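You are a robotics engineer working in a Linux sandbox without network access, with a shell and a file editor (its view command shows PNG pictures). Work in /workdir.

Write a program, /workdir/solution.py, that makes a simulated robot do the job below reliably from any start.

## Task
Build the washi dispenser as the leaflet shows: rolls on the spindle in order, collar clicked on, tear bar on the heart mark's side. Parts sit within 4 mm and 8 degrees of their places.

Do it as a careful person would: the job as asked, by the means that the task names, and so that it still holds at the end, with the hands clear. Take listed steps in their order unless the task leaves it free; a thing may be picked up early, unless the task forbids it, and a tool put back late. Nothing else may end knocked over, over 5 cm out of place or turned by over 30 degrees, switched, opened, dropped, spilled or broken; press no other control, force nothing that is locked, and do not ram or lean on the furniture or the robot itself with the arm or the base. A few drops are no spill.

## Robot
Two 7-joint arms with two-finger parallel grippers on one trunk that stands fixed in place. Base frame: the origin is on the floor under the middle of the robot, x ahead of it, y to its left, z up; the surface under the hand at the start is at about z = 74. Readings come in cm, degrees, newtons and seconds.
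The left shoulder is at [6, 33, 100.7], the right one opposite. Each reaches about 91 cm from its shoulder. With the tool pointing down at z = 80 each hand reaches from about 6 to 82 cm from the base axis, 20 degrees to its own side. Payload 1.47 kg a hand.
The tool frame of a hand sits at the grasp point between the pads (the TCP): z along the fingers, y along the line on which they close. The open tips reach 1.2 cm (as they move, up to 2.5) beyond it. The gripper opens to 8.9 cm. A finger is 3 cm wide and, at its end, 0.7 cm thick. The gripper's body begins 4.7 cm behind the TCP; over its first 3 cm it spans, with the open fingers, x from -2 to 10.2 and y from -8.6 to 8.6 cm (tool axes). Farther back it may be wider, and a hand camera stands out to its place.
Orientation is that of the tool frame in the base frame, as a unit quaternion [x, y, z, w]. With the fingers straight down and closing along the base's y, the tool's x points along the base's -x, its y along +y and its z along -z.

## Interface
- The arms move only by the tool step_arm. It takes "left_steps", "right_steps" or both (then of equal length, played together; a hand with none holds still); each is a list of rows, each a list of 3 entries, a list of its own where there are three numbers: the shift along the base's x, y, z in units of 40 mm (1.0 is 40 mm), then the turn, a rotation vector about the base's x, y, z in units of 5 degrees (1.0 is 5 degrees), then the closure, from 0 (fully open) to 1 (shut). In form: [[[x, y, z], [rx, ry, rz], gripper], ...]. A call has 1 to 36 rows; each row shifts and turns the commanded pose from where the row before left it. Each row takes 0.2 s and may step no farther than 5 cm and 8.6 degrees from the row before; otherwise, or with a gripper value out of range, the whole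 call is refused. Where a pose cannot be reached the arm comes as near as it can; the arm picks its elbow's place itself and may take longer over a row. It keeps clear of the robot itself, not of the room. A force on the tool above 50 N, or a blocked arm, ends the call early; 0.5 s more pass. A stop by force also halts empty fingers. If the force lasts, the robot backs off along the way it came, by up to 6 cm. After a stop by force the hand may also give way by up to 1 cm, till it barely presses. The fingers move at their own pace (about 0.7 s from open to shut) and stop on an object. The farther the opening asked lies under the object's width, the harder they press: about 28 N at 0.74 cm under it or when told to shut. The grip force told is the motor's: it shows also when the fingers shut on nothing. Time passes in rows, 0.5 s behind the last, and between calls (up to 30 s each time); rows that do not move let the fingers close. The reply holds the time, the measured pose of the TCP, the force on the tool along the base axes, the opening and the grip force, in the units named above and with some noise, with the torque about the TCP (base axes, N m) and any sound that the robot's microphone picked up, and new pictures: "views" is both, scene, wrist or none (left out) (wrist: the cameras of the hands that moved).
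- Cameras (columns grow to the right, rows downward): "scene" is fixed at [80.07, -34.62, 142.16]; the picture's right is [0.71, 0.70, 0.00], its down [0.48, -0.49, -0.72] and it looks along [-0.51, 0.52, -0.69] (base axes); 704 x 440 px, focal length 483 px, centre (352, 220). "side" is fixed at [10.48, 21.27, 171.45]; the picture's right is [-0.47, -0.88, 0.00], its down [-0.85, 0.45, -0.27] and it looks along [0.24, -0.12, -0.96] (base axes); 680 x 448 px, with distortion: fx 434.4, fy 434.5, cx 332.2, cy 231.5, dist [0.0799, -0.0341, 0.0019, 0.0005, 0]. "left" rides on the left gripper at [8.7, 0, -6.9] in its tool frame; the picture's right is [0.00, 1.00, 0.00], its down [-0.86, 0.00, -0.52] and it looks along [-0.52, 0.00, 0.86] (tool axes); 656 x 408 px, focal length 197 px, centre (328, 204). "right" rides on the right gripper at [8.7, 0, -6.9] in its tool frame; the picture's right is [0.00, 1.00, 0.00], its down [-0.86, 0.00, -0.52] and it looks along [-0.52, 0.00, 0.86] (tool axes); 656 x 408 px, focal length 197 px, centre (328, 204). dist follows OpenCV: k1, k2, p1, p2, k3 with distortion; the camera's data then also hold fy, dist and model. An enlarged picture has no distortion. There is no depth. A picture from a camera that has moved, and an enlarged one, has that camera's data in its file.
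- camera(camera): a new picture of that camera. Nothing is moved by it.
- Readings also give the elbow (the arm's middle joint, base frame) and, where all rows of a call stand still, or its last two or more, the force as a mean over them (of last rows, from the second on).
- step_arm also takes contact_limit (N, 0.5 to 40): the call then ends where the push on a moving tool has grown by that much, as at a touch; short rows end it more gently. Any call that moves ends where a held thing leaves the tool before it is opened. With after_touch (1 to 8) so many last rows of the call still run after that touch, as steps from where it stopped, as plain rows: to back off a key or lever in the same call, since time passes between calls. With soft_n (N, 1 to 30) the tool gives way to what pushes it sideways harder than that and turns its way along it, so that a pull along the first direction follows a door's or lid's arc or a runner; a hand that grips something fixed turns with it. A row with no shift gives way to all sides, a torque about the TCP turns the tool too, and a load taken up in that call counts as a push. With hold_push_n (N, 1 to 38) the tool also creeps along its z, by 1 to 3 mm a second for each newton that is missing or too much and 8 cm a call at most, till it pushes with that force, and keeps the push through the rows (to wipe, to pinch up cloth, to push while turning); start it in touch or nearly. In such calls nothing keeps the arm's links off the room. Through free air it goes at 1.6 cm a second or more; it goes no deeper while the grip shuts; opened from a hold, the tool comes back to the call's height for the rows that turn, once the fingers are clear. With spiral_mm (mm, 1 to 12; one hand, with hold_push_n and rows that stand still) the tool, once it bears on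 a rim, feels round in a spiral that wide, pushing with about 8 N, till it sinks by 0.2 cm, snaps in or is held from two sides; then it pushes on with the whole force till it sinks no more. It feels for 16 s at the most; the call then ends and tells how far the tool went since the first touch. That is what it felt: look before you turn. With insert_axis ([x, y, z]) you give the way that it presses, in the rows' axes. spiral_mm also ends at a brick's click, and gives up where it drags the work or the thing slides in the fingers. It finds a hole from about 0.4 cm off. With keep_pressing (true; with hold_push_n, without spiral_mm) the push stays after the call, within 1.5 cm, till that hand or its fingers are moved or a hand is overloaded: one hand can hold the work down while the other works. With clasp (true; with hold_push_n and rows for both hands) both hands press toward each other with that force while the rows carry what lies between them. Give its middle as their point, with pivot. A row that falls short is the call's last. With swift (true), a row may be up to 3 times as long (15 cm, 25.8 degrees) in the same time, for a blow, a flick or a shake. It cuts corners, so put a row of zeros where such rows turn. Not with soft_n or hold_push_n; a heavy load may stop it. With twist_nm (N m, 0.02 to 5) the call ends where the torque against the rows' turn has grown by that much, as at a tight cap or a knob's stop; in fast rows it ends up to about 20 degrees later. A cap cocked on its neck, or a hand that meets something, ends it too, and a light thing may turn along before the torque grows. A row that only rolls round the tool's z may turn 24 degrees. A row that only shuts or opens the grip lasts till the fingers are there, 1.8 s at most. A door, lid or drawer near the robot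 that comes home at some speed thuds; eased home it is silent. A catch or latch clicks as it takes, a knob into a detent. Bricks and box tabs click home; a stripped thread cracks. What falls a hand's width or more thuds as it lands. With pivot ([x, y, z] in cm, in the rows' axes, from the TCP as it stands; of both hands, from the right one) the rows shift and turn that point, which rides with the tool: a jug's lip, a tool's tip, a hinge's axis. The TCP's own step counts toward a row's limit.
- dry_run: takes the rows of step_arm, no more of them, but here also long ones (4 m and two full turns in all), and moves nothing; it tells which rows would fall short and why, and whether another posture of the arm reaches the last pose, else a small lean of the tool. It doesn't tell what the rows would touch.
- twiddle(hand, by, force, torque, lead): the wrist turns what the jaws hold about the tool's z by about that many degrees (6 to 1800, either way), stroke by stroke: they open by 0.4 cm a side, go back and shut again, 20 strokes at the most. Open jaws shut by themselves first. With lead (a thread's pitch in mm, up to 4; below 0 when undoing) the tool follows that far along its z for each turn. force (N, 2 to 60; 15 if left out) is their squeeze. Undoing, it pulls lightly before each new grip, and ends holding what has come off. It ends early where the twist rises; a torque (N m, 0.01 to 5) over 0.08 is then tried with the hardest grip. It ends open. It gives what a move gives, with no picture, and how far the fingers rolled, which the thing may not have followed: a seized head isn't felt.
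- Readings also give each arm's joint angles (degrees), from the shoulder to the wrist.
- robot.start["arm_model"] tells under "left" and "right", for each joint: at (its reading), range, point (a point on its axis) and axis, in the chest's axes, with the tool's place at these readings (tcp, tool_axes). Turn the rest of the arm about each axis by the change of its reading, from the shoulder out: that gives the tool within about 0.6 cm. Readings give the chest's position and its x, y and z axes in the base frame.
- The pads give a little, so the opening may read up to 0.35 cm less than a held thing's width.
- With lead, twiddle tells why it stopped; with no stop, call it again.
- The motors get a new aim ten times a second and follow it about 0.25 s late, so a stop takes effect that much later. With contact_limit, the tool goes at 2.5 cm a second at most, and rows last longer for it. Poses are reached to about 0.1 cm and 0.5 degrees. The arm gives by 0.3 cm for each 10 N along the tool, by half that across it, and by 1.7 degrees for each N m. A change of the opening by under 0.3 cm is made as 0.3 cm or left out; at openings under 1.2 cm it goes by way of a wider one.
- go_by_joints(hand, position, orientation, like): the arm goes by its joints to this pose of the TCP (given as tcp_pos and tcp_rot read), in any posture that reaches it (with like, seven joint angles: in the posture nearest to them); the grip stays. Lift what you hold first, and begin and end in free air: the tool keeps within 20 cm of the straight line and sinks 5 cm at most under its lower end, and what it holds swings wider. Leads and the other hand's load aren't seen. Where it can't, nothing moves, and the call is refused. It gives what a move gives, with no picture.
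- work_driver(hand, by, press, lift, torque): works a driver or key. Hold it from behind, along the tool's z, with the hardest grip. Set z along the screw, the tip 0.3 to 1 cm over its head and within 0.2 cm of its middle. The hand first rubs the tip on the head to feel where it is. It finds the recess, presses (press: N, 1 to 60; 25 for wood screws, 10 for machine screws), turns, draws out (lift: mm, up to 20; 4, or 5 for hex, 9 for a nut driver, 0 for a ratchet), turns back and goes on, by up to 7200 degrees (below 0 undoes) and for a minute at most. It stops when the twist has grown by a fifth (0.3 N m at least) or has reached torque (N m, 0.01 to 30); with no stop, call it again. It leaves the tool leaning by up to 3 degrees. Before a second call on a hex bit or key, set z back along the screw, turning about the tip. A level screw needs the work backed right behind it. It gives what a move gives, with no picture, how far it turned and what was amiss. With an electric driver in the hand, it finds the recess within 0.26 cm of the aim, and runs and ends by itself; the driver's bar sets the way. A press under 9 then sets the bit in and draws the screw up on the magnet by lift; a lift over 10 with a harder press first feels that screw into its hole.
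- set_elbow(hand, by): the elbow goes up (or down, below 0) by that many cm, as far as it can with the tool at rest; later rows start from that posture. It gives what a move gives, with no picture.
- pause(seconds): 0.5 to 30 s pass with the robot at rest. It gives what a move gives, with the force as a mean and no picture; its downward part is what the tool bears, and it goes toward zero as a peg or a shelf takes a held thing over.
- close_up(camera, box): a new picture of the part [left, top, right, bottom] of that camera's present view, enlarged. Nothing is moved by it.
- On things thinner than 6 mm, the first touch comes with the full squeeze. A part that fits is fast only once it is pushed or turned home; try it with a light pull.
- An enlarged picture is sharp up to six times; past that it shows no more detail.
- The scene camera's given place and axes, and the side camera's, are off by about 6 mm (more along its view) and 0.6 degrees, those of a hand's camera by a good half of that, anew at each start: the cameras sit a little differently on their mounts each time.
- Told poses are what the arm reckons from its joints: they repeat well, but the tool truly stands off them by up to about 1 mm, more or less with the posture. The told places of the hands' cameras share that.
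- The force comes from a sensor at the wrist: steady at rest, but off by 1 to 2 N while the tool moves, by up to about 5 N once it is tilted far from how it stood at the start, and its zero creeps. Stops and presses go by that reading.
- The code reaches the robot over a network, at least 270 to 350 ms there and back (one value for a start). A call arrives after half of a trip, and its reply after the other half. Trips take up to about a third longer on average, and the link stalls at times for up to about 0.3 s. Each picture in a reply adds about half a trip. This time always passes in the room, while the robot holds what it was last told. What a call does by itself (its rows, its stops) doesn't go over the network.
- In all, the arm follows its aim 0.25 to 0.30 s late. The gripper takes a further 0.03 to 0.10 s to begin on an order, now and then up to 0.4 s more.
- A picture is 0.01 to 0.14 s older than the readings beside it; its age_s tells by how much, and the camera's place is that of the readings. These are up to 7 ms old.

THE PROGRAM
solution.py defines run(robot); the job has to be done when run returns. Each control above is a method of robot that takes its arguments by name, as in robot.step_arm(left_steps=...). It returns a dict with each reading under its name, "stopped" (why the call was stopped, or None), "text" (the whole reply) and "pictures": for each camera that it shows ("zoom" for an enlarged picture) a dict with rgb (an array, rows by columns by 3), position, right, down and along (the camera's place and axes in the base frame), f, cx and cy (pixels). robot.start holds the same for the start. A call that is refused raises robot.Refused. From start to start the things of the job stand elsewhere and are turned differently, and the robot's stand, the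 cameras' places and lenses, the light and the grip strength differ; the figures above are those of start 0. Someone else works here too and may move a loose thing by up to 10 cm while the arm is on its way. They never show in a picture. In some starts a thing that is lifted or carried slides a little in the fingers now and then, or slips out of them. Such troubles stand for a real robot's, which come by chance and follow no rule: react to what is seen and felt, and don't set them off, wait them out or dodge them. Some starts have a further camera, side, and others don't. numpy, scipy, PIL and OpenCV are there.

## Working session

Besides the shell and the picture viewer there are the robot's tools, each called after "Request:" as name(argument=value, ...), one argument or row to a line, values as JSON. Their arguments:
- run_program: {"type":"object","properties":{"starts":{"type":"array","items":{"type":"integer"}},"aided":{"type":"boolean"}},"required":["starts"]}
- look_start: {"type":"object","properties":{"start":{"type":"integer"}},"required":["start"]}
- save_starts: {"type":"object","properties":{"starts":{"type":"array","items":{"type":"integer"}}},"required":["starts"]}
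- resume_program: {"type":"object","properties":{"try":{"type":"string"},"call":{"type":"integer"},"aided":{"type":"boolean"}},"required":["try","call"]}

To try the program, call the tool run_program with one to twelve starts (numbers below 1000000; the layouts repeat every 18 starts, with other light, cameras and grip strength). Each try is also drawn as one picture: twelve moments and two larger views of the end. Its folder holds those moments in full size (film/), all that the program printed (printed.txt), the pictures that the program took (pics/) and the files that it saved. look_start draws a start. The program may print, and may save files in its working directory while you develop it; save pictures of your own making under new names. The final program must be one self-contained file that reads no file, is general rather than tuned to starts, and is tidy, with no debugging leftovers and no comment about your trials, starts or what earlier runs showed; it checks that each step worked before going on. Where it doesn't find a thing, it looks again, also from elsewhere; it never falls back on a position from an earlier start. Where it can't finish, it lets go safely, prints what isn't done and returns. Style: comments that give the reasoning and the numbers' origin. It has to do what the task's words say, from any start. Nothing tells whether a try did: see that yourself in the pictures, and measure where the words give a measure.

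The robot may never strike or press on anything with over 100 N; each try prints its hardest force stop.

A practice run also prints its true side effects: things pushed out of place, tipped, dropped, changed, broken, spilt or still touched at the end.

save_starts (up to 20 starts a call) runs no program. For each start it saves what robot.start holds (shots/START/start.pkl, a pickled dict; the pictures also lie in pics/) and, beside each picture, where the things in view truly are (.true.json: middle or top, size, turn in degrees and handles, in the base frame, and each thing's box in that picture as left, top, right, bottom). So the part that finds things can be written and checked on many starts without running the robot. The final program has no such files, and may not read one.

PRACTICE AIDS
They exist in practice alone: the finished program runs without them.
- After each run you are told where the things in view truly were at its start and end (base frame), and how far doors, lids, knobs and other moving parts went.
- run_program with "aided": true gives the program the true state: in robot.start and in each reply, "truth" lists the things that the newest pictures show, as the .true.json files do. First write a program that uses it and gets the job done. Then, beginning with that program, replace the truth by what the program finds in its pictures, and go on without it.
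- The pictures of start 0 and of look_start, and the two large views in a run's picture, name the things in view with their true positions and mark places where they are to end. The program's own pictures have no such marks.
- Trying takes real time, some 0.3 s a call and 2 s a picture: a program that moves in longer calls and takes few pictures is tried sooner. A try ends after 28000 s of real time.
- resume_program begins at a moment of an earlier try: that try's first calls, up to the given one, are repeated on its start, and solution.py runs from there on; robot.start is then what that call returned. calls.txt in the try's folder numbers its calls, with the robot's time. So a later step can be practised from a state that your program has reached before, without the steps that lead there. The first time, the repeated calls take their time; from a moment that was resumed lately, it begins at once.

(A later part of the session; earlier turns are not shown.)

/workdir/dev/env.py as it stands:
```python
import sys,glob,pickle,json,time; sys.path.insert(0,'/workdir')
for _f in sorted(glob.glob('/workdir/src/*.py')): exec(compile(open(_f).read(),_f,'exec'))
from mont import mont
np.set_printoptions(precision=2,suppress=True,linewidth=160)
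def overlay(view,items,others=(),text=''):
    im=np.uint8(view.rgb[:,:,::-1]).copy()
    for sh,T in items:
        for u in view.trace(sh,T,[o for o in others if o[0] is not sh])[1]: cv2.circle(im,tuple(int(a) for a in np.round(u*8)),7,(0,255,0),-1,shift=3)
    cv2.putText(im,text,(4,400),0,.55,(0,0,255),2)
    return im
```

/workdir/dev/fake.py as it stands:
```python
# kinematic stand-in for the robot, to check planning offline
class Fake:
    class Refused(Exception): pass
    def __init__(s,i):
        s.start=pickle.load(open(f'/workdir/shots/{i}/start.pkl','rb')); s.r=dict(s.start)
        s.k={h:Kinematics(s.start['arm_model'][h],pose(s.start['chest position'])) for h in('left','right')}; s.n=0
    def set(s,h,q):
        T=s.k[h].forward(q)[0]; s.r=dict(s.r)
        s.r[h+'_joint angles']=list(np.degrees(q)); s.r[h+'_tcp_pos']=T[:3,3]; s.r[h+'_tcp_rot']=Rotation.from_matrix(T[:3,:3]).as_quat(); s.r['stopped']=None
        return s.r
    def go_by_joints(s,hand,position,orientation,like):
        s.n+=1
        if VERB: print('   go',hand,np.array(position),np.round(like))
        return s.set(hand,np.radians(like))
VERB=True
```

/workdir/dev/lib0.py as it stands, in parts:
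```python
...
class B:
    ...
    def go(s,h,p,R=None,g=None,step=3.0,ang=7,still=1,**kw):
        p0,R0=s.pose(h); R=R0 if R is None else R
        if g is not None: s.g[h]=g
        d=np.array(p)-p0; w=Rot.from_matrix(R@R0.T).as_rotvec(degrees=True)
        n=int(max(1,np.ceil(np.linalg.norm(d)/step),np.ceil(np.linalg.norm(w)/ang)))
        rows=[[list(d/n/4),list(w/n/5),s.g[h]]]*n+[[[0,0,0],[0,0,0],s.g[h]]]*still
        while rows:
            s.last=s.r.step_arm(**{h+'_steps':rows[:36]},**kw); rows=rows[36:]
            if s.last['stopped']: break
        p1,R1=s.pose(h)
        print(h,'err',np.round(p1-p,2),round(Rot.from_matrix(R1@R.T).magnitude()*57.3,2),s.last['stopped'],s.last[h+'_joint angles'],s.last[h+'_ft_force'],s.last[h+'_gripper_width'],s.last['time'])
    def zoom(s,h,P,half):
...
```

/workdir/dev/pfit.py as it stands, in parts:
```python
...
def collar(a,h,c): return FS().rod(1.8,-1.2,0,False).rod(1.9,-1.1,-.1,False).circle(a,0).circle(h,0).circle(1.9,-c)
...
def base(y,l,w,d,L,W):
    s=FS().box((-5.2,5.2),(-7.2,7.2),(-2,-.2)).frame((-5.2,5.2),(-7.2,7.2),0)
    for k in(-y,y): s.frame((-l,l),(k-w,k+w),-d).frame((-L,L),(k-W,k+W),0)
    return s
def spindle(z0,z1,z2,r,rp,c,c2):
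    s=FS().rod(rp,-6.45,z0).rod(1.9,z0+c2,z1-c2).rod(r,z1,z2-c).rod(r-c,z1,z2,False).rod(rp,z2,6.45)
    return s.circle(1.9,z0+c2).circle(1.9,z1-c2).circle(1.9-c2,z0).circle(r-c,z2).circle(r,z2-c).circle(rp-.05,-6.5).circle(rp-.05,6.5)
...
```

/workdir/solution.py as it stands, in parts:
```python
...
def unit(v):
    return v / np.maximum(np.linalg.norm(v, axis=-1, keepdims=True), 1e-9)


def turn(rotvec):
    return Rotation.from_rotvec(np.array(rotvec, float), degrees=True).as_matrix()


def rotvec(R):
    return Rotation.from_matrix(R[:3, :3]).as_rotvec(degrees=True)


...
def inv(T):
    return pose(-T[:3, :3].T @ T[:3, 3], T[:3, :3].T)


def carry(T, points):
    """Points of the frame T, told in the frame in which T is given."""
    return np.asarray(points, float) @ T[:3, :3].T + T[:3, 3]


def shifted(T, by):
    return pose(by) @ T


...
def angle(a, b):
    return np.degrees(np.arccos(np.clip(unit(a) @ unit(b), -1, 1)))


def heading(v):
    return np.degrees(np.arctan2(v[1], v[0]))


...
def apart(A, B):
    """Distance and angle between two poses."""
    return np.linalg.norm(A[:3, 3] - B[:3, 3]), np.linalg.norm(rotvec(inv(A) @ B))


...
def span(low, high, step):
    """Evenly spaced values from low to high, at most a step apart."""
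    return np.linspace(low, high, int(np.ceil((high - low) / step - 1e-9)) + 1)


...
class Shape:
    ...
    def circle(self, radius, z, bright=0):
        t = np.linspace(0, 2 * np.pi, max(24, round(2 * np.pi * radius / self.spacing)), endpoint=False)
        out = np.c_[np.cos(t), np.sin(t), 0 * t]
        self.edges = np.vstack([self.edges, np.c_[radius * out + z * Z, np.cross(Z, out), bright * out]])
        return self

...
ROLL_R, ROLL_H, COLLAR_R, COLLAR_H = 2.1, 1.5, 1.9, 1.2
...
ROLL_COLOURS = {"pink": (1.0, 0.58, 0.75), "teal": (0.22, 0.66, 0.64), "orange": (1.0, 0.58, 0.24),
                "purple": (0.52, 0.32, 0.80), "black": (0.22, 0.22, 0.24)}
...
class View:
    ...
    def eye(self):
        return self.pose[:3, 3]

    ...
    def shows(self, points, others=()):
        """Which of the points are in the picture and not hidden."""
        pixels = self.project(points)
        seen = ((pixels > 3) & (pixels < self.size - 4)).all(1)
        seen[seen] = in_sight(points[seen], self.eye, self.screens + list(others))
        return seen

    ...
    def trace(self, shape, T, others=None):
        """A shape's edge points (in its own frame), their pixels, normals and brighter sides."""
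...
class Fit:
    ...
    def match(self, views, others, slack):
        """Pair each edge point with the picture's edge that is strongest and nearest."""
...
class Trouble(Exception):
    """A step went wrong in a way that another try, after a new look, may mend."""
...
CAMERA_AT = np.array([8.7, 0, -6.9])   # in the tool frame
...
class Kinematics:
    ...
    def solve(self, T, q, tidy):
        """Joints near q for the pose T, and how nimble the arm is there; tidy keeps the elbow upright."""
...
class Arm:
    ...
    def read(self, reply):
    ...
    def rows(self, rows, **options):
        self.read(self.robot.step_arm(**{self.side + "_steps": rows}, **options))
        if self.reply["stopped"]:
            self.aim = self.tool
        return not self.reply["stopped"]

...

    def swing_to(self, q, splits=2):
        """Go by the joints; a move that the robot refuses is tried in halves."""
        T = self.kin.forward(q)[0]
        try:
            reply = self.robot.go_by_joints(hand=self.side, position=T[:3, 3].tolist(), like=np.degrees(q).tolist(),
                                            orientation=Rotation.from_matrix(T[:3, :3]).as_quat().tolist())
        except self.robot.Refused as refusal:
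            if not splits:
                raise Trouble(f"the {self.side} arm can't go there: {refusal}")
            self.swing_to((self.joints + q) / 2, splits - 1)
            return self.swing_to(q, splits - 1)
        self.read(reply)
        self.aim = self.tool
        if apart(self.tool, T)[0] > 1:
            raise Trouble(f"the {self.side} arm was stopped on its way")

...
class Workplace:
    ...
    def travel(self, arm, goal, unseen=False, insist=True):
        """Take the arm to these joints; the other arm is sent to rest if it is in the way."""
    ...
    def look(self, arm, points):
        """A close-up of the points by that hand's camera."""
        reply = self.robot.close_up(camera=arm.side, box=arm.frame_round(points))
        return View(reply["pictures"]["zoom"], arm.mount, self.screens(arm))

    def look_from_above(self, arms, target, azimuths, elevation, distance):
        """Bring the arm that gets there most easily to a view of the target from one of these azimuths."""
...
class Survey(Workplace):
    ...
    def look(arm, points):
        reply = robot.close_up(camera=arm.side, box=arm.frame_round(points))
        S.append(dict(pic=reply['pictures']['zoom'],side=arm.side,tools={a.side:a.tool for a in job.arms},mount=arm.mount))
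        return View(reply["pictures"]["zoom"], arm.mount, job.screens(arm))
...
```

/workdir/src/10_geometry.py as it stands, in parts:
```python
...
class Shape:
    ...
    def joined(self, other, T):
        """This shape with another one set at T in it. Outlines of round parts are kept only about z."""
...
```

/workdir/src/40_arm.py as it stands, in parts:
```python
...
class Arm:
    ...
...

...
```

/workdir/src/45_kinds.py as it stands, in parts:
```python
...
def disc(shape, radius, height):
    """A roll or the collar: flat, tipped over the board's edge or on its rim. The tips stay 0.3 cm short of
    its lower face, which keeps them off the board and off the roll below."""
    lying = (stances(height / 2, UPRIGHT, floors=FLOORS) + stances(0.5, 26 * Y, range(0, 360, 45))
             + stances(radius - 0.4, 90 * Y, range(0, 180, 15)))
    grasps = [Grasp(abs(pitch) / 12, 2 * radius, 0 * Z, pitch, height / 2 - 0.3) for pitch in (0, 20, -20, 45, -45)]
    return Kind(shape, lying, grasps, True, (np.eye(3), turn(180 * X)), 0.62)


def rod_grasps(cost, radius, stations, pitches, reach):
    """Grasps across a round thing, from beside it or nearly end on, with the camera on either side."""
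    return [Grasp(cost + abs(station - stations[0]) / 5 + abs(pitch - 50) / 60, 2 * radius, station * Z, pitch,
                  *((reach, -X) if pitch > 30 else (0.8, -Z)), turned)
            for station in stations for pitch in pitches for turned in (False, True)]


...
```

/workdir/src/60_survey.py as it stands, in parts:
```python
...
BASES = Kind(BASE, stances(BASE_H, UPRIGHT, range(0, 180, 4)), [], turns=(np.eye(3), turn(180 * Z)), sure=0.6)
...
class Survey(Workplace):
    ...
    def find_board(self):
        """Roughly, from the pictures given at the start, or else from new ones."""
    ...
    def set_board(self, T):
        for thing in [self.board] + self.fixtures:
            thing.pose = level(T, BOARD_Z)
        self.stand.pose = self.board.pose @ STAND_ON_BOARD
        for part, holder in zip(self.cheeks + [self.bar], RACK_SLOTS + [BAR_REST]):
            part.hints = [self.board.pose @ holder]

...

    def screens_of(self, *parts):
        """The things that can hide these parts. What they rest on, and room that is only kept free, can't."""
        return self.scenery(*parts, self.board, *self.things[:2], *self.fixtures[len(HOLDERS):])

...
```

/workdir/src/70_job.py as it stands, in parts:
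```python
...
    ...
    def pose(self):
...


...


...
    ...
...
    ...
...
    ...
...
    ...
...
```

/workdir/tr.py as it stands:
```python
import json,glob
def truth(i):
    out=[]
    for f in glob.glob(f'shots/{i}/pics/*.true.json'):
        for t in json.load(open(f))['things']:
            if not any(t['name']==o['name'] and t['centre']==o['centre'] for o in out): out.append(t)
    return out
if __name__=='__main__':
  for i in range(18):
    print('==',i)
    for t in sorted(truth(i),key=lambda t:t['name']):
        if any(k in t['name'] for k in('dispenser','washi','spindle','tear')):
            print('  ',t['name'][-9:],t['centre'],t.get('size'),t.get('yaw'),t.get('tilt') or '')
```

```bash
        raise Trouble("not found: " + ", ".join(part.name for part in self.missing()))


def roll_colour(view, T):
    """Which roll this is: the colour of its face beside that of its white core, so the light cancels out."""
    face = np.sign(T[:3, 2] @ (view.eye - T[:3, 3])) * ROLL_H / 2
    t = np.linspace(0, 2 * np.pi, 60)
    core, tape = (carry(T, np.c_[r * np.cos(t), r * np.sin(t), face + 0 * t]) for r in (1.625, 1.9))
    seen = view.shows(core) & view.shows(tape)
    colour = np.median(view.colours(tape[seen]) / (view.colours(core[seen]) + 1), axis=0) if seen.any() else np.ones(3)
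    return int(np.linalg.norm(np.log(np.array(list(ROLL_COLOURS.values())) / (colour + 0.01)), axis=1).argmin())
E
cat > src/70_job.py <<'E'


# ------------------------------------------------------------------ the job

class Joint:
    """Where a part goes: its place in a host, into which it is lowered from straight above.

    It first meets the host at mouth above its place and is measured at hover above it. It may be let go
    up to slide above its place, and is pressed home with push newtons.
    """

    def __init__(self, part, host, place, mouth, hover, slide=0.0, push=4.0):
        self.part, self.host, self.place = part, host, place
        self.mouth, self.hover, self.slide, self.push = mouth, hover, slide, push

    @property
    def pose(self):
        return self.host.pose @ self.place


def crowding(shapes, scenery):
    """A cost for coming near things: none from 1.5 cm on, and out of the question under 1 mm."""
    gaps = np.array([gap(shapes, [thing], 1.5) for thing in scenery])
    return np.inf if gaps.min() < 0.1 else (0.4 / gaps - 0.4 / 1.5).sum()


def backed(T, by):
    return T @ pose(-by * Z)


def loosened(width):
    """The opening that lets a part go. Under 1.2 cm the gripper would first open wider of itself."""
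    return max(width + 0.7, 1.3)


class Job(Survey):
    def __init__(self, robot):
        super().__init__(robot)
        self.shunned = []       # tool poses that led to trouble, so that another try differs

    def shun(self, arm, T):
        return sum(arm is who and apart(T, there)[0] < 3 and apart(T, there)[1] < 25 for who, there in self.shunned)

    # -------------------------------------------------- planning

    def plan_place(self, arm, joint, hold, width):
        """The best way to bring a part that is held like this to its place: (cost, joints, tool pose, height)."""
        part, scenery = joint.part, self.scenery(joint.part)

        def candidate(spin):
            seat = joint.pose @ spin @ inv(hold)
            yield np.inf if seat[2, 2] > -0.3 else 0
            for height in span(0, joint.slide, 0.3):
                T = shifted(seat, height * Z)
                if gap(hand_at(T, width)[1:], scenery) > 0.45:
                    break
            costs = [height / 4 + self.shun(arm, T)]
            costs.append(crowding(hand_at(T, loosened(width)) + hand_at(backed(T, 3), loosened(width)), scenery))
            yield sum(costs)
            hover = shifted(seat, joint.hover * Z)
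            q, cost = arm.kin.posture(hover, (T, backed(T, 5)))
            yield cost
            yield 0 if gap(hand_at(hover, width), scenery) > 0.5 and self.room(arm, q, [], self.other(arm).rest) > 1 else np.inf
            return sum(costs) + cost, q, T, height

        return cheapest(candidate(spin) for spin in part.kind.spins) or (np.inf, None, None, None)

    def plan_pick(self, joint):
        """The best way to take a part up such that it can be built in: (arm, joints, grasp, turn, opening)."""
        part, scenery = joint.part, self.scenery(joint.part)

        @functools.lru_cache(None)
        def placing(arm, grasp):
            return self.plan_place(arm, joint, inv(grasp.tool), grasp.width)

        @functools.lru_cache(None)
        def tightness(grasp, k):
            T = part.pose @ turns[k] @ grasp.tool
            return min((crowding(hand_at(T, grasp.width) + hand_at(T, opening) + hand_at(backed(T, 2.5), opening), scenery)
                        + 1.2 / (opening - grasp.width), opening)
                       for opening in (grasp.width + 1.8, max(grasp.width + 0.8, 1.3)))

        def candidate(arm, grasp, k):
            T = part.pose @ turns[k] @ grasp.tool
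            yield grasp.cost + self.shun(arm, T) + (1 + T[2, 2] if T[2, 2] < -0.3 else np.inf)
            cost, opening = tightness(grasp, k)
            yield cost
            q, cost = arm.kin.posture(backed(T, 6), (T, shifted(T, 6 * Z)))
            yield cost
            yield 0 if self.room(arm, q, scenery, self.other(arm).rest) > 0.6 else np.inf
            cost, there = placing(arm, grasp)[:2]
            yield cost
            yield 0.1 * np.abs(there - q).max()
            return arm, q, grasp, turns[k], opening

        turns = [flip @ spin for flip in part.kind.turns for spin in part.kind.spins]
        best = cheapest(candidate(*case) for case in itertools.product(self.arms, part.kind.grasps, range(len(turns))))
        if best is None:
            raise Trouble(f"there is no way to take the {part.name}")
        return best

    def post_observer(self, arm, joint, tools):
        """Bring the other hand's camera to where it sees the joint across this hand's line of sight."""
        observer, part = self.other(arm), joint.part
        held = tools[0] @ arm.hold
        target = (carry(held, part.shape.middle) + joint.pose[:3, 3]) / 2
        own = heading(carry(tools[0], CAMERA_AT) - target)
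        scenery, holder = self.scenery(), [shape for T in tools for shape in arm.shapes(T)]
        screens = self.screens_of() + arm.shapes(tools[0])

        def candidate(azimuth, elevation, distance, aim):
            yield 2 * (1 - abs(np.sin(np.radians(azimuth - own)))) + elevation / 40 + distance / 20 + abs(aim) / 50
            T = observer.vantage(target, azimuth, elevation, distance, aim)
            eye, hand = carry(T, CAMERA_AT), hand_at(T, OPEN)
            for shape, at in ((part.shape, held), (joint.host.shape, joint.host.pose)):
                points = carry(at, shape.outline(carry(inv(at), eye))[::4, :3])
                seen = in_sight(points, eye, [screen for screen in screens if screen[0] is not shape] + hand[:1])
                yield 3 * (1 - seen.mean())
            yield 0 if gap(hand, scenery + holder) > 2.5 else np.inf
            q, cost = observer.kin.posture(T)
            yield cost
            yield 0.2 * np.abs(q - observer.joints).max() if self.room(observer, q, scenery, arm.joints) > 2 else np.inf
            yield 0 if self.route(observer, q, scenery) else np.inf
            return q

        q = cheapest(candidate(*case) for case in itertools.product(range(0, 360, 20), (25, 40, 55), (25, 33), (0, 14)))
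        if q is None:
            return []
        self.travel(observer, q, insist=False)
        return [observer]

    # -------------------------------------------------- handling

    def pick(self, joint):
        """Take the part up. It is looked at again from just above, in case it has been moved."""
        part = joint.part
        for _ in range(3):
            arm, q, grasp, turned, opening = self.plan_pick(joint)
            before = part.pose = part.pose @ turned
            self.travel(arm, q)
            arm.open_to(opening)
            fit, view = self.examine(arm, part, before)
            if fit.score < part.kind.sure:
                self.shunned.append((arm, before @ grasp.tool))
                raise Trouble(f"the {part.name} is no longer where it was")
            part.pose = fit.pose
            T = part.pose @ grasp.tool
            if apart(before, part.pose)[0] < 1 and crowding(hand_at(T, opening), self.scenery(part)) < np.inf:
                break
        self.attempt = arm, T
        arm.move(backed(T, 3.5), contact_limit=6)
        arm.move(T, 0.5, contact_limit=6)
        arm.open_to(grasp.width - 1)
        if abs(arm.width - grasp.width + 0.1) > min(0.35, grasp.width * 0.6):
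            raise Trouble(f"the fingers closed to {arm.width:.1f} cm on the {part.name}")
        # Closing has drawn the part to the middle between the pads.
        hold = inv(arm.tool) @ part.pose
        arm.take(part, shifted(hold, (inv(grasp.tool) - hold)[1, 3] * Y))
        arm.move(shifted(arm.tool, 2.5 * Z), 0.4, contact_limit=15)
        arm.move(shifted(arm.aim, 4 * Z))
        return arm

    def sight(self, arm, joint, eyes):
        """Measure the held part and its host against each other, from the same pictures."""
        part, host = joint.part, joint.host
        near = carry(host.pose, host.shape.wire)
        near = near[np.linalg.norm(near - joint.pose[:3, 3], axis=1) < 11]
        views = [self.look(eye, np.vstack([near, carry(part.pose, part.shape.wire)]), 0.8) for eye in eyes]

        def fits():
            # Between the pads a part can slide and pivot, but only in their plane. An upright spindle can wobble.
            wobble = 1.5 if host is self.spindle else 0.3
            return [Fit(part.shape, part.pose, [0.35, 0.12, 0.35, 1, 4, 1], arm.tool[:3, :3],
                        carry(arm.tool, (tip(arm.width) - 0.8) * Z)),
                    Fit(host.shape, host.pose, [0.25, 0.25, 0.15, wobble, wobble, 0.01 if host is self.spindle else 1])]

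        screens = [self.screens_of(), self.screens_of(host) + [(part.shape, part.pose)]]
        both = fits()
        for view in views:
            for fit, alone, hiding in zip(both, fits(), screens):
                if alone.settle([view], hiding).score > 0.35:
                    fit.matches += alone.matches
        for slack in (2.5, 1.6, 1.3):
            # The two arms' told poses disagree by a millimetre or two.
            adjust(both, views[1:], [0.15] * 3 + [0.25] * 3)
            screens[1][-1] = part.shape, both[0].pose
            for fit, hiding in zip(both, screens):
                fit.match(views, hiding, slack)
        return both

    def bring(self, arm, joint):
        """Carry the held part over its place and line it up there; returns the tool's pose for letting go."""
        part = joint.part
        for _ in range(4):
            cost, q, T, height = self.plan_place(arm, joint, arm.hold, arm.width)
            if q is None:
                raise Trouble(f"the {part.name} can't be built in as it is held")
            self.attempt = arm, T
            self.travel(arm, q)
            eyes = [arm] + self.post_observer(arm, joint, (arm.tool, T, backed(T, 5)))
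            held, host = self.sight(arm, joint, eyes)
            if min(held.score, host.score) < 0.35:
                self.shunned.append(self.attempt)
                continue
            joint.host.pose = host.pose
            arm.take(part, inv(arm.tool) @ held.pose)
            goal = shifted(part.kind.nearest(part.pose, joint.pose) @ inv(arm.hold), height * Z)
            distance, turning = apart(goal, T)
            if distance < 0.8 and turning < 4:
                return goal, height
        raise Trouble(f"the {part.name} and its place can't be made out")

    def lower(self, arm, joint, goal, height):
        """Down into the joint, feeling for contact; tells whether the part got to its depth."""
        bias = np.zeros(3)
        for above in (0.9, 0.3):
            # The arm settles up to 1 mm off its aim, but much the same all the way down: aim off by that.
            T = shifted(goal, (joint.mouth - height + above) * Z)
            arm.move(shifted(T, bias), 0.5, contact_limit=5)
            bias += (T - arm.tool)[:3, 3] * (1, 1, 0)
        deep = shifted(goal, bias - (0 if height else 0.3 + joint.push * 0.04) * Z)
        arm.line(deep, 0.2, contact_limit=max(joint.push, 8))
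        return arm.tool[2, 3] - goal[2, 3] < 0.2

    def let_go(self, arm):
        width, arm.load = arm.width, None
        arm.open_to(loosened(width + 0.1))
        arm.move(backed(arm.tool, 3), 0.6, contact_limit=10)
        arm.move(backed(arm.aim, 2))
        arm.open_to(OPEN)

    def build_in(self, joint):
        part = joint.part
        arm = self.pick(joint)
        for _ in range(3):
            goal, height = self.bring(arm, joint)
            if self.lower(arm, joint, goal, height):
                break
            self.shunned.append(self.attempt)
            arm.move(shifted(goal, (joint.hover - height) * Z), 0.6)
        else:
            raise Trouble(f"the {part.name} doesn't go in")
        self.let_go(arm)
        guess = part.kind.nearest(part.pose, joint.pose)
        part.pose = None
        fit, view = self.examine(arm, part, guess, 0.2, 3)
        part.pose = fit.pose
        distance, off = apart(fit.pose, part.kind.nearest(fit.pose, joint.pose))
        print(part.name, round(fit.score, 2), round(distance, 2), round(off, 1))
        if joint.host is not self.stand:
            joint.host.shape = joint.host.shape.joined(part.shape, joint.place)
            self.parts.remove(part)
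            part.pose = None

    def joints(self):
        """The leaflet's steps in their order."""
        spindle, base = self.spindle, self.base
        yield Joint(spindle, self.stand, pose(-FLANGE_FOOT * Z), 1.35, 3)
        for k, roll in enumerate(self.rolls):
            seat = FLANGE_TOP + (k + 0.5) * ROLL_H
            yield Joint(roll, spindle, pose(seat * Z), BARREL_END + ROLL_H / 2 - seat, PIN_END + 2.2 - seat,
                        slide=max(1.5 - seat, 0))
        yield Joint(self.collar, spindle, pose((BARREL_END + COLLAR_H / 2) * Z), PIN_END - BARREL_END, 5.3, push=25)
        spindle.kind, spindle.shape = LOADEDS, LOADED
        for cheek, y in zip(self.cheeks, (-SLOT_Y, SLOT_Y)):
            yield Joint(cheek, base, pose(y * Y), TAB, 3.2, push=12)
        yield Joint(spindle, base, pose((NOTCH_X, 0, NOTCH_Z + PIN_R), turn(90 * X)), 3.2, 4.3)
        yield Joint(self.bar, base, pose((SLIT_X, 0, SLIT_Z + BAR_H / 2), turn(90 * Z)), SLIT_TOP - SLIT_Z, 2.8, push=10)


def run(robot):
    job = Job(robot)
    job.find_board()
    for arm in job.arms:
        job.calibrate(arm)
    job.measure_board()
    job.search(job.parts)
    for joint in job.joints():
        job.build_in(joint)
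    for arm in job.arms:
        job.travel(arm, arm.rest)
E
python3 - <<'E'
p='/workdir/src/40_arm.py'; s=open(p).read()
s=s.replace('''    def shapes(self, T=None):''','''    def take(self, part, hold):
        self.load, self.hold, self.load_width = part, hold, self.width
        part.pose = self.tool @ hold

    def shapes(self, T=None):''')
open(p,'w').write(s)
E
cat > dev/t10.py <<'E'
t0=__import__('time').time()
exec(open('/workdir/dev/env.py').read())
print(time.time()-t0)
for n in 'ROLLS COLLARS SPINDLES LOADEDS CHEEKS BARS'.split():
    k=globals()[n]; print(n,len(k.grasps),len(k.stances))
    for g in k.grasps[:40]: print('   ',round(g.cost,1),g.width,g.tool[:3,3],g.tool[:3,2],g.tool[:3,0], inv(g.tool)[:3,3])
E
python3 dev/t10.py | head -70
```

```text
0.3455839157104492
ROLLS 5 22
    0.0 4.2 [0.   0.   1.93] [ 0.  0. -1.] [-1.  0.  0.] [0.   0.   1.93]
    1.7 4.2 [0.16 0.   2.19] [-0.34  0.   -0.94] [-0.94  0.    0.34] [-0.6   0.    2.12]
    1.7 4.2 [-0.16  0.    2.19] [ 0.34  0.   -0.94] [-0.94  0.   -0.34] [0.6  0.   2.12]
    3.8 4.2 [1.23 0.   2.08] [-0.71  0.   -0.71] [-0.71  0.    0.71] [-0.6   0.    2.34]
    3.8 4.2 [-1.23  0.    2.08] [ 0.71  0.   -0.71] [-0.71  0.   -0.71] [0.6  0.   2.34]
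COLLARS 5 22
    0.0 3.8 [0.   0.   2.12] [ 0.  0. -1.] [-1.  0.  0.] [0.   0.   2.12]
    1.7 3.8 [0.23 0.   2.38] [-0.34  0.   -0.94] [-0.94  0.    0.34] [-0.6   0.    2.32]
    1.7 3.8 [-0.23  0.    2.38] [ 0.34  0.   -0.94] [-0.94  0.   -0.34] [0.6  0.   2.32]
    3.8 3.8 [1.41 0.   2.26] [-0.71  0.   -0.71] [-0.71  0.    0.71] [-0.6   0.    2.59]
    3.8 3.8 [-1.41  0.    2.26] [ 0.71  0.   -0.71] [-0.71  0.   -0.71] [0.6  0.   2.59]
SPINDLES 40 74
    0.8 3.04 [0.   0.   2.18] [ 0.  0. -1.] [-1.  0.  0.] [0.   0.   2.18]
    0.8 3.04 [0.   0.   2.18] [ 0.  0. -1.] [ 1. -0.  0.] [0.   0.   2.18]
    0.5 3.04 [0.07 0.   2.44] [-0.34  0.   -0.94] [-0.94  0.    0.34] [-0.77  0.    2.32]
    0.5 3.04 [0.07 0.   2.44] [-0.34  0.   -0.94] [ 0.94 -0.   -0.34] [ 0.77 -0.    2.32]
    0.2 3.04 [1.48 0.   1.57] [-0.57  0.   -0.82] [-0.82  0.    0.57] [0.31 0.   2.13]
    0.2 3.04 [ 1.48 -0.    1.57] [-0.57  0.   -0.82] [ 0.82 -0.   -0.57] [-0.31 -0.    2.13]
    0.1 3.04 [1.6  0.   1.25] [-0.71  0.   -0.71] [-0.71  0.    0.71] [0.25 0.   2.02]
    0.1 3.04 [ 1.6  -0.    1.25] [-0.71  0.   -0.71] [ 0.71 -0.   -0.71] [-0.25 -0.    2.02]
    0.1 3.04 [1.72 0.   0.97] [-0.82  0.   -0.57] [-0.57  0.    0.82] [0.19 0.   1.97]
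    0.1 3.04 [ 1.72 -0.    0.97] [-0.82  0.   -0.57] [ 0.57 -0.   -0.82] [-0.19 -0.    1.97]
    0.3 3.04 [1.74 0.   0.49] [-0.94  0.   -0.34] [-0.34  0.    0.94] [0.13 0.   1.8 ]
    0.3 3.04 [ 1.74 -0.    0.49] [-0.94  0.   -0.34] [ 0.34 -0.   -0.94] [-0.13 -0.    1.8 ]
    1.2 3.04 [0.   0.   3.98] [ 0.  0. -1.] [-1.  0.  0.] [0.   0.   3.98]
    1.2 3.04 [0.   0.   3.98] [ 0.  0. -1.] [ 1. -0.  0.] [0.   0.   3.98]
    0.9 3.04 [0.07 0.   4.24] [-0.34  0.   -0.94] [-0.94  0.    0.34] [-1.39  0.    4.01]
    0.9 3.04 [0.07 0.   4.24] [-0.34  0.   -0.94] [ 0.94 -0.   -0.34] [ 1.39 -0.    4.01]
    0.6 3.04 [1.48 0.   3.37] [-0.57  0.   -0.82] [-0.82  0.    0.57] [-0.72  0.    3.6 ]
    0.6 3.04 [ 1.48 -0.    3.37] [-0.57  0.   -0.82] [ 0.82 -0.   -0.57] [ 0.72 -0.    3.6 ]
    0.4 3.04 [1.6  0.   3.05] [-0.71  0.   -0.71] [-0.71  0.    0.71] [-1.03  0.    3.29]
    0.4 3.04 [ 1.6  -0.    3.05] [-0.71  0.   -0.71] [ 0.71 -0.   -0.71] [ 1.03 -0.    3.29]
    0.4 3.04 [1.72 0.   2.77] [-0.82  0.   -0.57] [-0.57  0.    0.82] [-1.28  0.    3.  ]
    0.4 3.04 [ 1.72 -0.    2.77] [-0.82  0.   -0.57] [ 0.57 -0.   -0.82] [ 1.28 -0.    3.  ]
    0.7 3.04 [1.74 0.   2.29] [-0.94  0.   -0.34] [-0.34  0.    0.94] [-1.56  0.    2.42]
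    0.7 3.04 [ 1.74 -0.    2.29] [-0.94  0.   -0.34] [ 0.34 -0.   -0.94] [ 1.56 -0.    2.42]
    0.7 3.04 [ 1.48 -0.   -0.43] [-0.57  0.   -0.82] [-0.82  0.    0.57] [1.46 0.   0.49]
    0.7 3.04 [ 1.48 -0.   -0.43] [-0.57  0.   -0.82] [ 0.82 -0.   -0.57] [-1.46  0.    0.49]
    0.5 3.04 [ 1.6  -0.   -0.75] [-0.71  0.   -0.71] [-0.71  0.    0.71] [1.66 0.   0.6 ]
    0.5 3.04 [ 1.6  -0.   -0.75] [-0.71  0.   -0.71] [ 0.71 -0.   -0.71] [-1.66  0.    0.6 ]
    0.5 3.04 [ 1.72 -0.   -1.03] [-0.82  0.   -0.57] [-0.57  0.    0.82] [1.83 0.   0.82]
    0.5 3.04 [ 1.72 -0.   -1.03] [-0.82  0.   -0.57] [ 0.57 -0.   -0.82] [-1.83  0.    0.82]
    0.7 3.04 [ 1.74 -0.   -1.51] [-0.94  0.   -0.34] [-0.34  0.    0.94] [2.01 0.   1.12]
    0.7 3.04 [ 1.74 -0.   -1.51] [-0.94  0.   -0.34] [ 0.34 -0.   -0.94] [-2.01  0.    1.12]
    2.3 0.8 [0.  0.  7.3] [ 0.  0. -1.] [-1.  0.  0.] [0.  0.  7.3]
    2.3 0.8 [0.  0.  7.3] [ 0.  0. -1.] [ 1. -0.  0.] [0.  0.  7.3]
    2.0 0.8 [0.08 0.   7.56] [-0.34  0.   -0.94] [-0.94  0.    0.34] [-2.52  0.    7.13]
    2.0 0.8 [0.08 0.   7.56] [-0.34  0.   -0.94] [ 0.94 -0.   -0.34] [ 2.52 -0.    7.13]
    1.8 0.8 [1.89 0.   7.26] [-0.57  0.   -0.82] [-0.82  0.    0.57] [-2.61  0.    7.03]
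    1.8 0.8 [ 1.89 -0.    7.26] [-0.57  0.   -0.82] [ 0.82 -0.   -0.57] [ 2.61 -0.    7.03]
    1.6 0.8 [2.02 0.   6.77] [-0.71  0.   -0.71] [-0.71  0.    0.71] [-3.36  0.    6.21]
    1.6 0.8 [ 2.02 -0.    6.77] [-0.71  0.   -0.71] [ 0.71 -0.   -0.71] [ 3.36 -0.    6.21]
LOADEDS 28 72
    0.2 4.2 [1.02 0.   0.41] [-0.57  0.   -0.82] [-0.82  0.    0.57] [0.6  0.   0.92]
    0.2 4.2 [ 1.02 -0.    0.41] [-0.57  0.   -0.82] [ 0.82 -0.   -0.57] [-0.6   0.    0.92]
    0.1 4.2 [1.13 0.   0.28] [-0.71  0.   -0.71] [-0.71  0.    0.71] [0.6 0.  1. ]
    0.1 4.2 [ 1.13 -0.    0.28] [-0.71  0.   -0.71] [ 0.71 -0.   -0.71] [-0.6 -0.   1. ]
    0.1 4.2 [1.23 0.   0.13] [-0.82  0.   -0.57] [-0.57  0.    0.82] [0.6  0.   1.09]
    0.1 4.2 [ 1.23 -0.    0.13] [-0.82  0.   -0.57] [ 0.57 -0.   -0.82] [-0.6   0.    1.09]
    0.2 4.2 [ 1.26  0.   -0.07] [-0.91  0.   -0.42] [-0.42  0.    0.91] [0.6  0.   1.11]
    0.2 4.2 [ 1.26 -0.   -0.07] [-0.91  0.   -0.42] [ 0.42 -0.   -0.91] [-0.6  -0.    1.11]
    0.6 4.2 [ 1.07  0.   -0.17] [-1.    0.   -0.09] [-0.09  0.    1.  ] [0.26 0.   1.05]
    0.6 4.2 [ 1.07 -0.   -0.17] [-1.    0.   -0.09] [ 0.09 -0.   -1.  ] [-0.26  0.    1.05]
    0.3 4.2 [ 1.13 -0.   -0.92] [-0.71  0.   -0.71] [-0.71  0.    0.71] [1.45 0.   0.15]
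    0.3 4.2 [ 1.13 -0.   -0.92] [-0.71  0.   -0.71] [ 0.71 -0.   -0.71] [-1.45  0.    0.15]
    0.3 4.2 [ 1.23 -0.   -1.07] [-0.82  0.   -0.57] [-0.57  0.    0.82] [1.58 0.   0.4 ]
    0.3 4.2 [ 1.23 -0.   -1.07] [-0.82  0.   -0.57] [ 0.57 -0.   -0.82] [-1.58  0.    0.4 ]
    0.5 4.2 [ 1.26 -0.   -1.27] [-0.91  0.   -0.42] [-0.42  0.    0.91] [1.69 0.   0.6 ]
```

```bash
cd /workdir; python3 - <<'E'
p='/workdir/src/60_survey.py'; s=open(p).read()
s=s.replace('''    def screens_of(self''','''    def find_heart(self):
        """Turn the base's frame so that the heart, a red mark amid one long side, is on its -x side."""
        for elevation in (50, 50, 65, 65):
            side = carry(self.base.pose, [(-5.2, y, z) for y in span(-2, 2, 0.1) for z in span(-1.7, -0.3, 0.1)])
            azimuths = heading(-self.base.pose[:3, 0]) + np.array([0, -25, 25, -45, 45])
            arm = self.look_from_above(self.arms, side.mean(0), azimuths, elevation, 28)
            if arm:
                view = self.look(arm, side, 3)
                colours = view.colours(side[view.shows(side, self.screens_of(self.base))]) + 1
                redness = np.log(colours[:, 0] / colours[:, 1])
                if len(colours) and (redness > np.median(redness) + 0.3).sum() > 15:
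                    return
            self.base.pose = self.base.pose @ BASES.turns[1]
        raise Trouble("the heart mark is not to be seen")

    def screens_of(self''')
open(p,'w').write(s)
p='/workdir/src/70_job.py'; s=open(p).read()
s=s.replace("        for cheek, y in zip(self.cheeks","        self.find_heart()\n        for cheek, y in zip(self.cheeks")
open(p,'w').write(s)
E
cat > dev/tail.py <<'E'


# ---- dev only
import pickle,time,os,re,traceback
np.set_printoptions(precision=2,suppress=True,linewidth=200)
_L=open('log.txt','w'); _N=[0]; _T=[0]; _t0=time.time(); _REC=[]
def log(*a): print(f'[{_T[0]:.0f}s #{_N[0]}]',*a,file=_L,flush=True)
class Proxy:
    def __init__(s,r): s._r=r; s.start=r.start; s.Refused=r.Refused
    def __getattr__(s,n):
        f=getattr(s._r,n)
        def g(**k):
            _N[0]+=1; r=f(**k); _T[0]=r.get('time',_T[0])
            t=r['text']
            if n in('step_arm','go_by_joints','pause'):
                x=[l for l in t.split('\n') if not re.match(r'(time|left_|right_|chest)',l) and l.strip()]
                if x: log('  TEXT',n,x)
            if n=='close_up': s.last=r['pictures']['zoom']
            return r
        return g
def _overlay(view,items,others=(),text=''):
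    im=np.uint8(view.rgb[:,:,::-1]).copy()
    for sh,T in items:
        for u in view.trace(sh,T,[o for o in others if o[0] is not sh]+[o for o in items if o[0] is not sh])[1]: cv2.circle(im,tuple(int(a) for a in np.round(u*8)),6,(0,255,0),-1,shift=3)
    cv2.putText(im,text,(4,400),0,.55,(0,0,255),2)
    return im
def wrap(cls,name):
    def deco(f):
        old=getattr(cls,name); setattr(cls,name,lambda s,*a,**k:f(old,s,*a,**k))
    return deco
@wrap(Arm,'line')
def _(old,s,T,*a,**k):
    r=old(s,T,*a,**k); log('  line',s.side,T[:3,3],'err',s.tool[:3,3]-T[:3,3],rotvec(s.tool[:3,:3]@T[:3,:3].T),'F',s.reply[s.side+'_ft_force'],'w',s.width,s.reply['stopped'] or ''); return r
@wrap(Arm,'swing_to')
def _(old,s,q,*a,**k):
    r=old(s,q,*a,**k); log('  swing',s.side,s.tool[:3,3],np.degrees(s.joints).round(),'dq',np.degrees(np.abs(s.joints-q).max()).round(1)); return r
@wrap(Arm,'open_to')
def _(old,s,w):
    r=old(s,w); log('  open',s.side,round(w,2),'->',s.width,s.reply[s.side+'_gripper_force'],'F',s.reply[s.side+'_ft_force']); return r
_V=[]
@wrap(Workplace,'look')
def _(old,s,arm,*a,**k):
    v=old(s,arm,*a,**k); v.n=_N[0]; v.rec=dict(pic=s.robot.last,side=arm.side,mount=arm.mount,tools={x.side:(x.tool,x.width) for x in s.arms}); _V.append(v); del _V[:-3]; return v
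@wrap(Survey,'examine')
def _(old,s,arm,part,guess,*a,**k):
    f,v=old(s,arm,part,guess,*a,**k)
    log('examine',part.name,round(f.score,2),f.count,f.pose[:3,3],f.pose[:3,2],'d',np.array(apart(f.pose,guess)))
    cv2.imwrite(f'o{v.n:03d}_{part.name.split()[0]}.jpg',_overlay(v,[(part.shape,f.pose)],s.screens_of(part),f'{v.n} {part.name} {f.score:.2f}'))
    _REC.append(dict(what='examine',name=part.name,n=v.n,view=v.rec,pose=f.pose,guess=guess,score=f.score))
    return f,v
@wrap(Job,'sight')
def _(old,s,arm,joint,eyes):
    p0,h0=joint.part.pose,joint.host.pose
    a,b=old(s,arm,joint,eyes); V=_V[-len(eyes):]
    log('sight',joint.part.name,len(eyes),round(a.score,2),a.count,a.change,'| host',round(b.score,2),b.count,b.change,'| obs',[(v.pose-v.told@e.mount)[:3,3] for v,e in zip(V,eyes)][1:])
    for v in V: cv2.imwrite(f'o{v.n:03d}_sight.jpg',_overlay(v,[(joint.part.shape,a.pose),(joint.host.shape,b.pose)],s.screens_of(joint.host),f'{v.n} {joint.part.name} {a.score:.2f} {b.score:.2f}'))
    _REC.append(dict(what='sight',name=joint.part.name,hostname=joint.host.name,n=V[0].n,views=[v.rec for v in V],pose=a.pose,host=b.pose,guess=p0,hostguess=h0,place=joint.place))
    return a,b
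@wrap(Job,'plan_pick')
def _(old,s,joint,*a,**k):
    t=time.time(); r=old(s,joint,*a,**k); g=r[2]
    log('PLAN',joint.part.name,r[0].side,np.degrees(r[1]).round(),'w',g.width,'G',g.tool[:3,3],g.tool[:3,2],'open',r[4],f'{time.time()-t:.1f}s'); return r
@wrap(Job,'lower')
def _(old,s,arm,joint,goal,height):
    r=old(s,arm,joint,goal,height); log('LOWER',joint.part.name,r,'height',height,'off',arm.tool[:3,3]-goal[:3,3]); return r
@wrap(Survey,'calibrate')
def _(old,s,arm):
    r=old(s,arm); log('CAL',arm.side,arm.mount[:3,3],rotvec(arm.mount),s.base.pose[:3,3]); return r
_rc=roll_colour
def roll_colour(view,T):
    k=_rc(view,T)
    face = np.sign(T[:3, 2] @ (view.eye - T[:3, 3])) * ROLL_H / 2; t = np.linspace(0, 2 * np.pi, 60)
    core, tape = (carry(T, np.c_[r * np.cos(t), r * np.sin(t), face + 0 * t]) for r in (1.625, 1.9))
    log('colour',list(ROLL_COLOURS)[k],np.median(view.colours(tape)/(view.colours(core)+1),axis=0),np.median(view.colours(core),axis=0)); return k
_ti=Trouble.__init__
def _init(s,*a): log('TROUBLE',*a); _ti(s,*a)
Trouble.__init__=_init
_run=run
def run(robot):
    try: _run(Proxy(robot))
    except Exception: log(traceback.format_exc()); print(traceback.format_exc()[-500:])
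    finally:
        pickle.dump(_REC,open('rec.pkl','wb')); log('END real',round(time.time()-_t0))
E
cat > mk.sh <<'E'
#!/bin/bash
cd /workdir; cat src/*.py dev/tail.py > solution.py; python3 -c "import ast;ast.parse(open('solution.py').read())" && python3 -m pyflakes solution.py 2>/dev/null | grep -v "redefinition\|imported but"
E
chmod +x mk.sh; ./mk.sh
cat > dev/t11.py <<'E'
# offline planning check with true poses
exec(open('/workdir/dev/env.py').read()); exec(open('/workdir/dev/fake.py').read()); VERB=False
from tr import truth
def setup(i):
    j=Job(Fake(i)); j.find_board(); tr=truth(i)
    b=[t for t in tr if t['name']=='dispenser kit board'][0]['centre']
    j.set_board(pose([b[0],b[1],75])); j.base.pose=pose([b[0]-5,b[1],77])
    for p in j.cheeks+[j.bar]: p.pose=p.hints[0]
    def disc_pose(t):
        c=np.array(t['centre']); R=np.eye(3)
        if t['tilt']>8:
            d=c[:2]-b[:2]; out=np.r_[np.sign(d)*(np.abs(d)>[14.9,27.9]),0]
            R=turn(t['tilt']*unit(np.cross(Z,out)))
        else: c[2]=round(c[2]-t['size'][2]/2)+t['size'][2]/2
        return pose(c,R)
    for p,t in zip(j.rolls,[t for t in tr if t['name']=='washi roll']): p.pose=disc_pose(t)
    j.collar.pose=disc_pose([t for t in tr if t['name']=='spindle collar'][0])
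    t=[t for t in tr if t['name']=='roll spindle'][0]
    j.spindle.pose=pose(t['centre'],turn((t['yaw']+90)*Z)@turn(t['tilt']*Y)) if SIGN else None
    for a in j.arms: a.read(j.robot.set(a.side,a.rest)); a.aim=a.tool
    j.find_heart=lambda:None
    return j
SIGN=1
if __name__=='__main__':
  for i in map(int,sys.argv[1:]):
    j=setup(i); print('==',i,j.spindle.pose[:3,3],j.spindle.pose[:3,2])
    for joint in j.joints():
        p=joint.part
        if p.pose is None: print('  no',p.name); continue
        t=time.time()
        try:
            arm,q,g,S,op=j.plan_pick(joint); p.pose=p.pose@S; T=p.pose@g.tool
            j.travel(arm,q); arm.width=g.width; 
            q1=arm.kin.solve(shifted(T,6.5*Z),q,0)[0]; arm.read(j.robot.set(arm.side,q1)); arm.width=g.width
            arm.take(p,inv(g.tool)); j.robot.r[arm.side+'_gripper_width']=g.width
            c,q2,T2,h=j.plan_place(arm,joint,arm.hold,arm.width); j.travel(arm,q2)
            ob=j.post_observer(arm,joint,(arm.tool,T2,backed(T2,5)))
            e=carry(ob[0].tool,CAMERA_AT)-joint.pose[:3,3] if ob else None
            print(f'  {p.name:12s}',arm.side[0],'w',g.width,'pitch',round(angle(g.tool[:3,2],-Z)),'tilt',round(angle(T[:3,2],-Z)),round(angle(T2[:3,2],-Z)),'op',round(op-g.width,1),'h',round(h,1),'cost',round(c,1),'az',round(heading(carry(arm.tool,CAMERA_AT)-joint.pose[:3,3])),(round(heading(e)),round(90-angle(e,Z))) if ob else 'NO OBS',f'{time.time()-t:.1f}s')
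            arm.load=None; j.robot.r[arm.side+'_gripper_width']=8.87; arm.width=8.87
        except Trouble as x:
            print('  TROUBLE',p.name,x)
            for a in j.arms: a.load=None; j.robot.r[a.side+'_gripper_width']=8.87; a.read(j.robot.set(a.side,a.rest))
        p.pose=joint.pose
        if joint.host is not j.stand: joint.host.shape=joint.host.shape.joined(p.shape,joint.place); p.pose=None
E
python3 dev/t11.py 0 13 1
```

```text
== 0 [47.1 18.9 76.7] [ 0.81  0.59 -0.05]
  spindle      l w 3.04 pitch 70 tilt 23 70 op 1.8 h 0.0 cost 1.0 az 150 (-100, 28) 4.8s
  pink roll    l w 4.2 pitch 0 tilt 0 0 op 1.8 h 3.5 cost 2.3 az -15 (-80, 36) 4.9s
  teal roll    l w 4.2 pitch 0 tilt 0 0 op 1.8 h 2.0 cost 1.9 az -15 (-80, 35) 3.8s
  orange roll  l w 4.2 pitch 0 tilt 0 0 op 1.8 h 0.6 cost 1.5 az -15 (-80, 33) 2.9s
  purple roll  r w 4.2 pitch 0 tilt 0 0 op 1.8 h 0.0 cost 1.8 az 45 (100, 32) 3.4s
  black roll   l w 4.2 pitch 0 tilt 0 0 op 1.8 h 0.0 cost 1.6 az -15 (-80, 31) 3.4s
  collar       l w 3.8 pitch 0 tilt 0 0 op 1.8 h 0.0 cost 1.2 az -45 (-100, 30) 3.5s
  first cheek  l w 0.6 pitch 0 tilt 0 0 op 1.8 h 0.0 cost 1.1 az 0 (-60, 29) 2.2s
  second cheek l w 0.6 pitch 0 tilt 0 0 op 1.8 h 0.0 cost 1.0 az 0 (-80, 30) 0.8s
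  spindle      l w 4.2 pitch 45 tilt 45 45 op 1.8 h 0.0 cost 1.0 az -90 (-40, 28) 10.4s
  tear bar     l w 0.3 pitch 0 tilt 0 0 op 1.8 h 0.0 cost 2.1 az -90 (-20, 28) 1.0s
== 13 [ 36.3 -28.6  76.7] [ 0.93  0.37 -0.05]
  spindle      r w 3.04 pitch 70 tilt 23 70 op 1.8 h 0.0 cost 1.2 az -75 (-180, 42) 4.1s
  pink roll    r w 4.2 pitch 20 tilt 20 20 op 1.8 h 3.2 cost 2.1 az -45 (80, 36) 4.3s
  teal roll    r w 4.2 pitch 20 tilt 16 20 op 1.8 h 1.7 cost 1.7 az -45 (80, 35) 3.0s
  orange roll  r w 4.2 pitch 0 tilt 0 0 op 1.8 h 0.6 cost 1.5 az -90 (80, 33) 2.8s
  purple roll  r w 4.2 pitch 0 tilt 0 0 op 1.8 h 0.0 cost 1.6 az -90 (80, 32) 4.5s
  black roll   r w 4.2 pitch 0 tilt 0 0 op 1.8 h 0.0 cost 1.6 az 0 (80, 31) 2.9s
  collar       r w 3.8 pitch 0 tilt 0 0 op 1.8 h 0.0 cost 1.1 az 45 (100, 30) 4.2s
  first cheek  l w 0.6 pitch 0 tilt 0 0 op 1.8 h 0.0 cost 0.9 az 0 (-60, 30) 1.3s
  second cheek r w 0.6 pitch 0 tilt 0 0 op 1.8 h 0.0 cost 1.1 az -180 (40, 30) 1.1s
  spindle      r w 4.2 pitch 55 tilt 55 45 op 1.8 h 0.0 cost 1.1 az 27 (120, 29) 10.1s
  tear bar     l w 0.3 pitch 0 tilt 0 0 op 1.8 h 0.0 cost 2.0 az -90 (0, 28) 1.1s
== 1 [ 76.7 -17.4  75.6] [ 0.64 -0.76 -0.05]
  TROUBLE spindle there is no way to take the spindle
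  pink roll    r w 4.2 pitch 0 tilt 0 0 op 1.8 h 3.5 cost 2.9 az 30 (100, 36) 4.3s
  teal roll    r w 4.2 pitch 0 tilt 0 0 op 1.8 h 2.0 cost 2.5 az 30 (100, 35) 4.0s
  orange roll  l w 4.2 pitch 20 tilt 20 20 op 1.8 h 0.3 cost 1.7 az 135 (-100, 33) 3.1s
  purple roll  r w 4.2 pitch 0 tilt 0 0 op 1.8 h 0.0 cost 2.2 az 30 (100, 32) 3.8s
  black roll   r w 4.2 pitch 0 tilt 0 0 op 1.8 h 0.0 cost 2.2 az 30 (100, 31) 4.0s
  collar       r w 3.8 pitch 0 tilt 0 0 op 1.8 h 0.0 cost 1.8 az 45 (100, 30) 3.8s
  first cheek  l w 0.6 pitch 0 tilt 0 0 op 1.8 h 0.0 cost 1.0 az 0 (-60, 30) 1.7s
  second cheek l w 0.6 pitch 0 tilt 0 0 op 1.8 h 0.0 cost 0.9 az 0 (-80, 30) 0.7s
  spindle      r w 4.2 pitch 55 tilt 55 38 op 1.8 h 0.0 cost 1.2 az -88 (180, 29) 10.0s
  tear bar     l w 0.3 pitch 0 tilt 0 0 op 1.8 h 0.0 cost 1.9 az -90 (-40, 27) 2.0s
```

```bash
cd /workdir; sed -i "s/(t\['yaw'\]+90)/(t['yaw']-90)/" dev/t11.py
sed -i 's|Grasp(abs(pitch) / 12, 2 \* radius|Grasp(abs(pitch) / 6, 2 * radius|; s|abs(pitch - 50) / 60|((pitch - 45) / 25) ** 2|' src/45_kinds.py; ./mk.sh
cat > dev/t12.py <<'E'
exec(open('/workdir/dev/t11.py').read().replace("    for joint in j.joints():","    for joint in [next(j.joints())]:"))
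E
python3 dev/t12.py 0 1 2 3 4 5 6 7 8 9 10 11 12 13 14 15 16 17
```

```text
== 0 [47.1 18.9 76.7] [-0.81 -0.59 -0.05]
  spindle      l w 3.04 pitch 45 tilt 48 45 op 1.8 h 0.0 cost 1.1 az 60 (-180, 28) 5.5s
== 1 [ 76.7 -17.4  75.6] [-0.64  0.76 -0.05]
  spindle      r w 3.04 pitch 45 tilt 48 45 op 1.8 h 0.0 cost 1.3 az -90 (180, 28) 5.5s
== 2 [48.7  9.2 77.2] [0.63 0.78 0.05]
  spindle      l w 0.8 pitch 45 tilt 44 45 op 1.8 h 0.0 cost 1.3 az -165 (-80, 28) 4.3s
== 3 [ 69.8 -24.9  80.5] [0. 0. 1.]
  spindle      r w 3.04 pitch 35 tilt 35 35 op 1.8 h 0.0 cost 1.2 az -46 (80, 27) 16.3s
== 4 [41.2  5.3 76.7] [ 0.1  -0.99 -0.05]
  spindle      r w 0.8 pitch 45 tilt 50 45 op 0.8 h 0.0 cost 1.1 az 135 (40, 28) 4.1s
== 5 [41.1 16.5 76.7] [ 0.09  0.99 -0.05]
  TROUBLE spindle there is no clear way for the left arm
== 6 [57.1 -3.9 76.5] [-0.99  0.1   0.  ]
  TROUBLE spindle there is no clear way for the left arm
== 7 [44.1 -3.5 76.7] [-0.66 -0.75 -0.05]
  spindle      l w 3.04 pitch 55 tilt 38 55 op 1.8 h 0.0 cost 1.3 az -150 (-60, 28) 4.2s
== 8 [58.8 26.8 75.6] [ 0.14 -0.99 -0.05]
  spindle      l w 0.8 pitch 45 tilt 50 45 op 0.8 h 0.0 cost 1.1 az -135 (-40, 28) 3.7s
== 9 [56.  15.4 76.7] [-0.96  0.26 -0.05]
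  spindle      r w 3.04 pitch 55 tilt 38 55 op 1.8 h 0.0 cost 1.3 az -75 (180, 27) 5.3s
== 10 [ 45.8 -18.4  76.7] [ 0.12  0.99 -0.05]
  spindle      r w 3.04 pitch 55 tilt 38 55 op 1.8 h 0.0 cost 1.1 az 120 (60, 27) 9.3s
== 11 [45.3 20.2 76.7] [ 1.   -0.05 -0.05]
  spindle      l w 3.04 pitch 55 tilt 38 55 op 1.8 h 0.0 cost 1.2 az -135 (-60, 27) 4.2s
== 12 [52.  26.6 76.7] [-0.24  0.97 -0.05]
  spindle      l w 3.04 pitch 55 tilt 38 55 op 1.8 h 0.0 cost 1.2 az -135 (-60, 27) 4.3s
== 13 [ 36.3 -28.6  76.7] [-0.93 -0.37 -0.05]
  spindle      r w 3.04 pitch 70 tilt 27 70 op 1.8 h 0.0 cost 1.3 az 120 (60, 27) 3.7s
== 14 [ 42.6 -11.8  76.7] [ 0.73 -0.68 -0.05]
  spindle      r w 3.04 pitch 55 tilt 38 55 op 1.8 h 0.0 cost 1.2 az 150 (60, 28) 4.3s
== 15 [58.9  4.7 76.7] [ 0.82 -0.57 -0.05]
  spindle      r w 3.04 pitch 70 tilt 23 70 op 1.8 h 0.0 cost 1.1 az -150 (100, 28) 3.5s
== 16 [ 28.6 -22.7  80.5] [0. 0. 1.]
  spindle      r w 3.04 pitch 45 tilt 45 45 op 1.8 h 0.0 cost 1.2 az 135 (60, 27) 20.0s
== 17 [59.3 32.8 76.7] [-0.84  0.54 -0.05]
  spindle      l w 0.8 pitch 35 tilt 59 35 op 1.8 h 0.0 cost 1.2 az -150 (-80, 27) 3.8s
```

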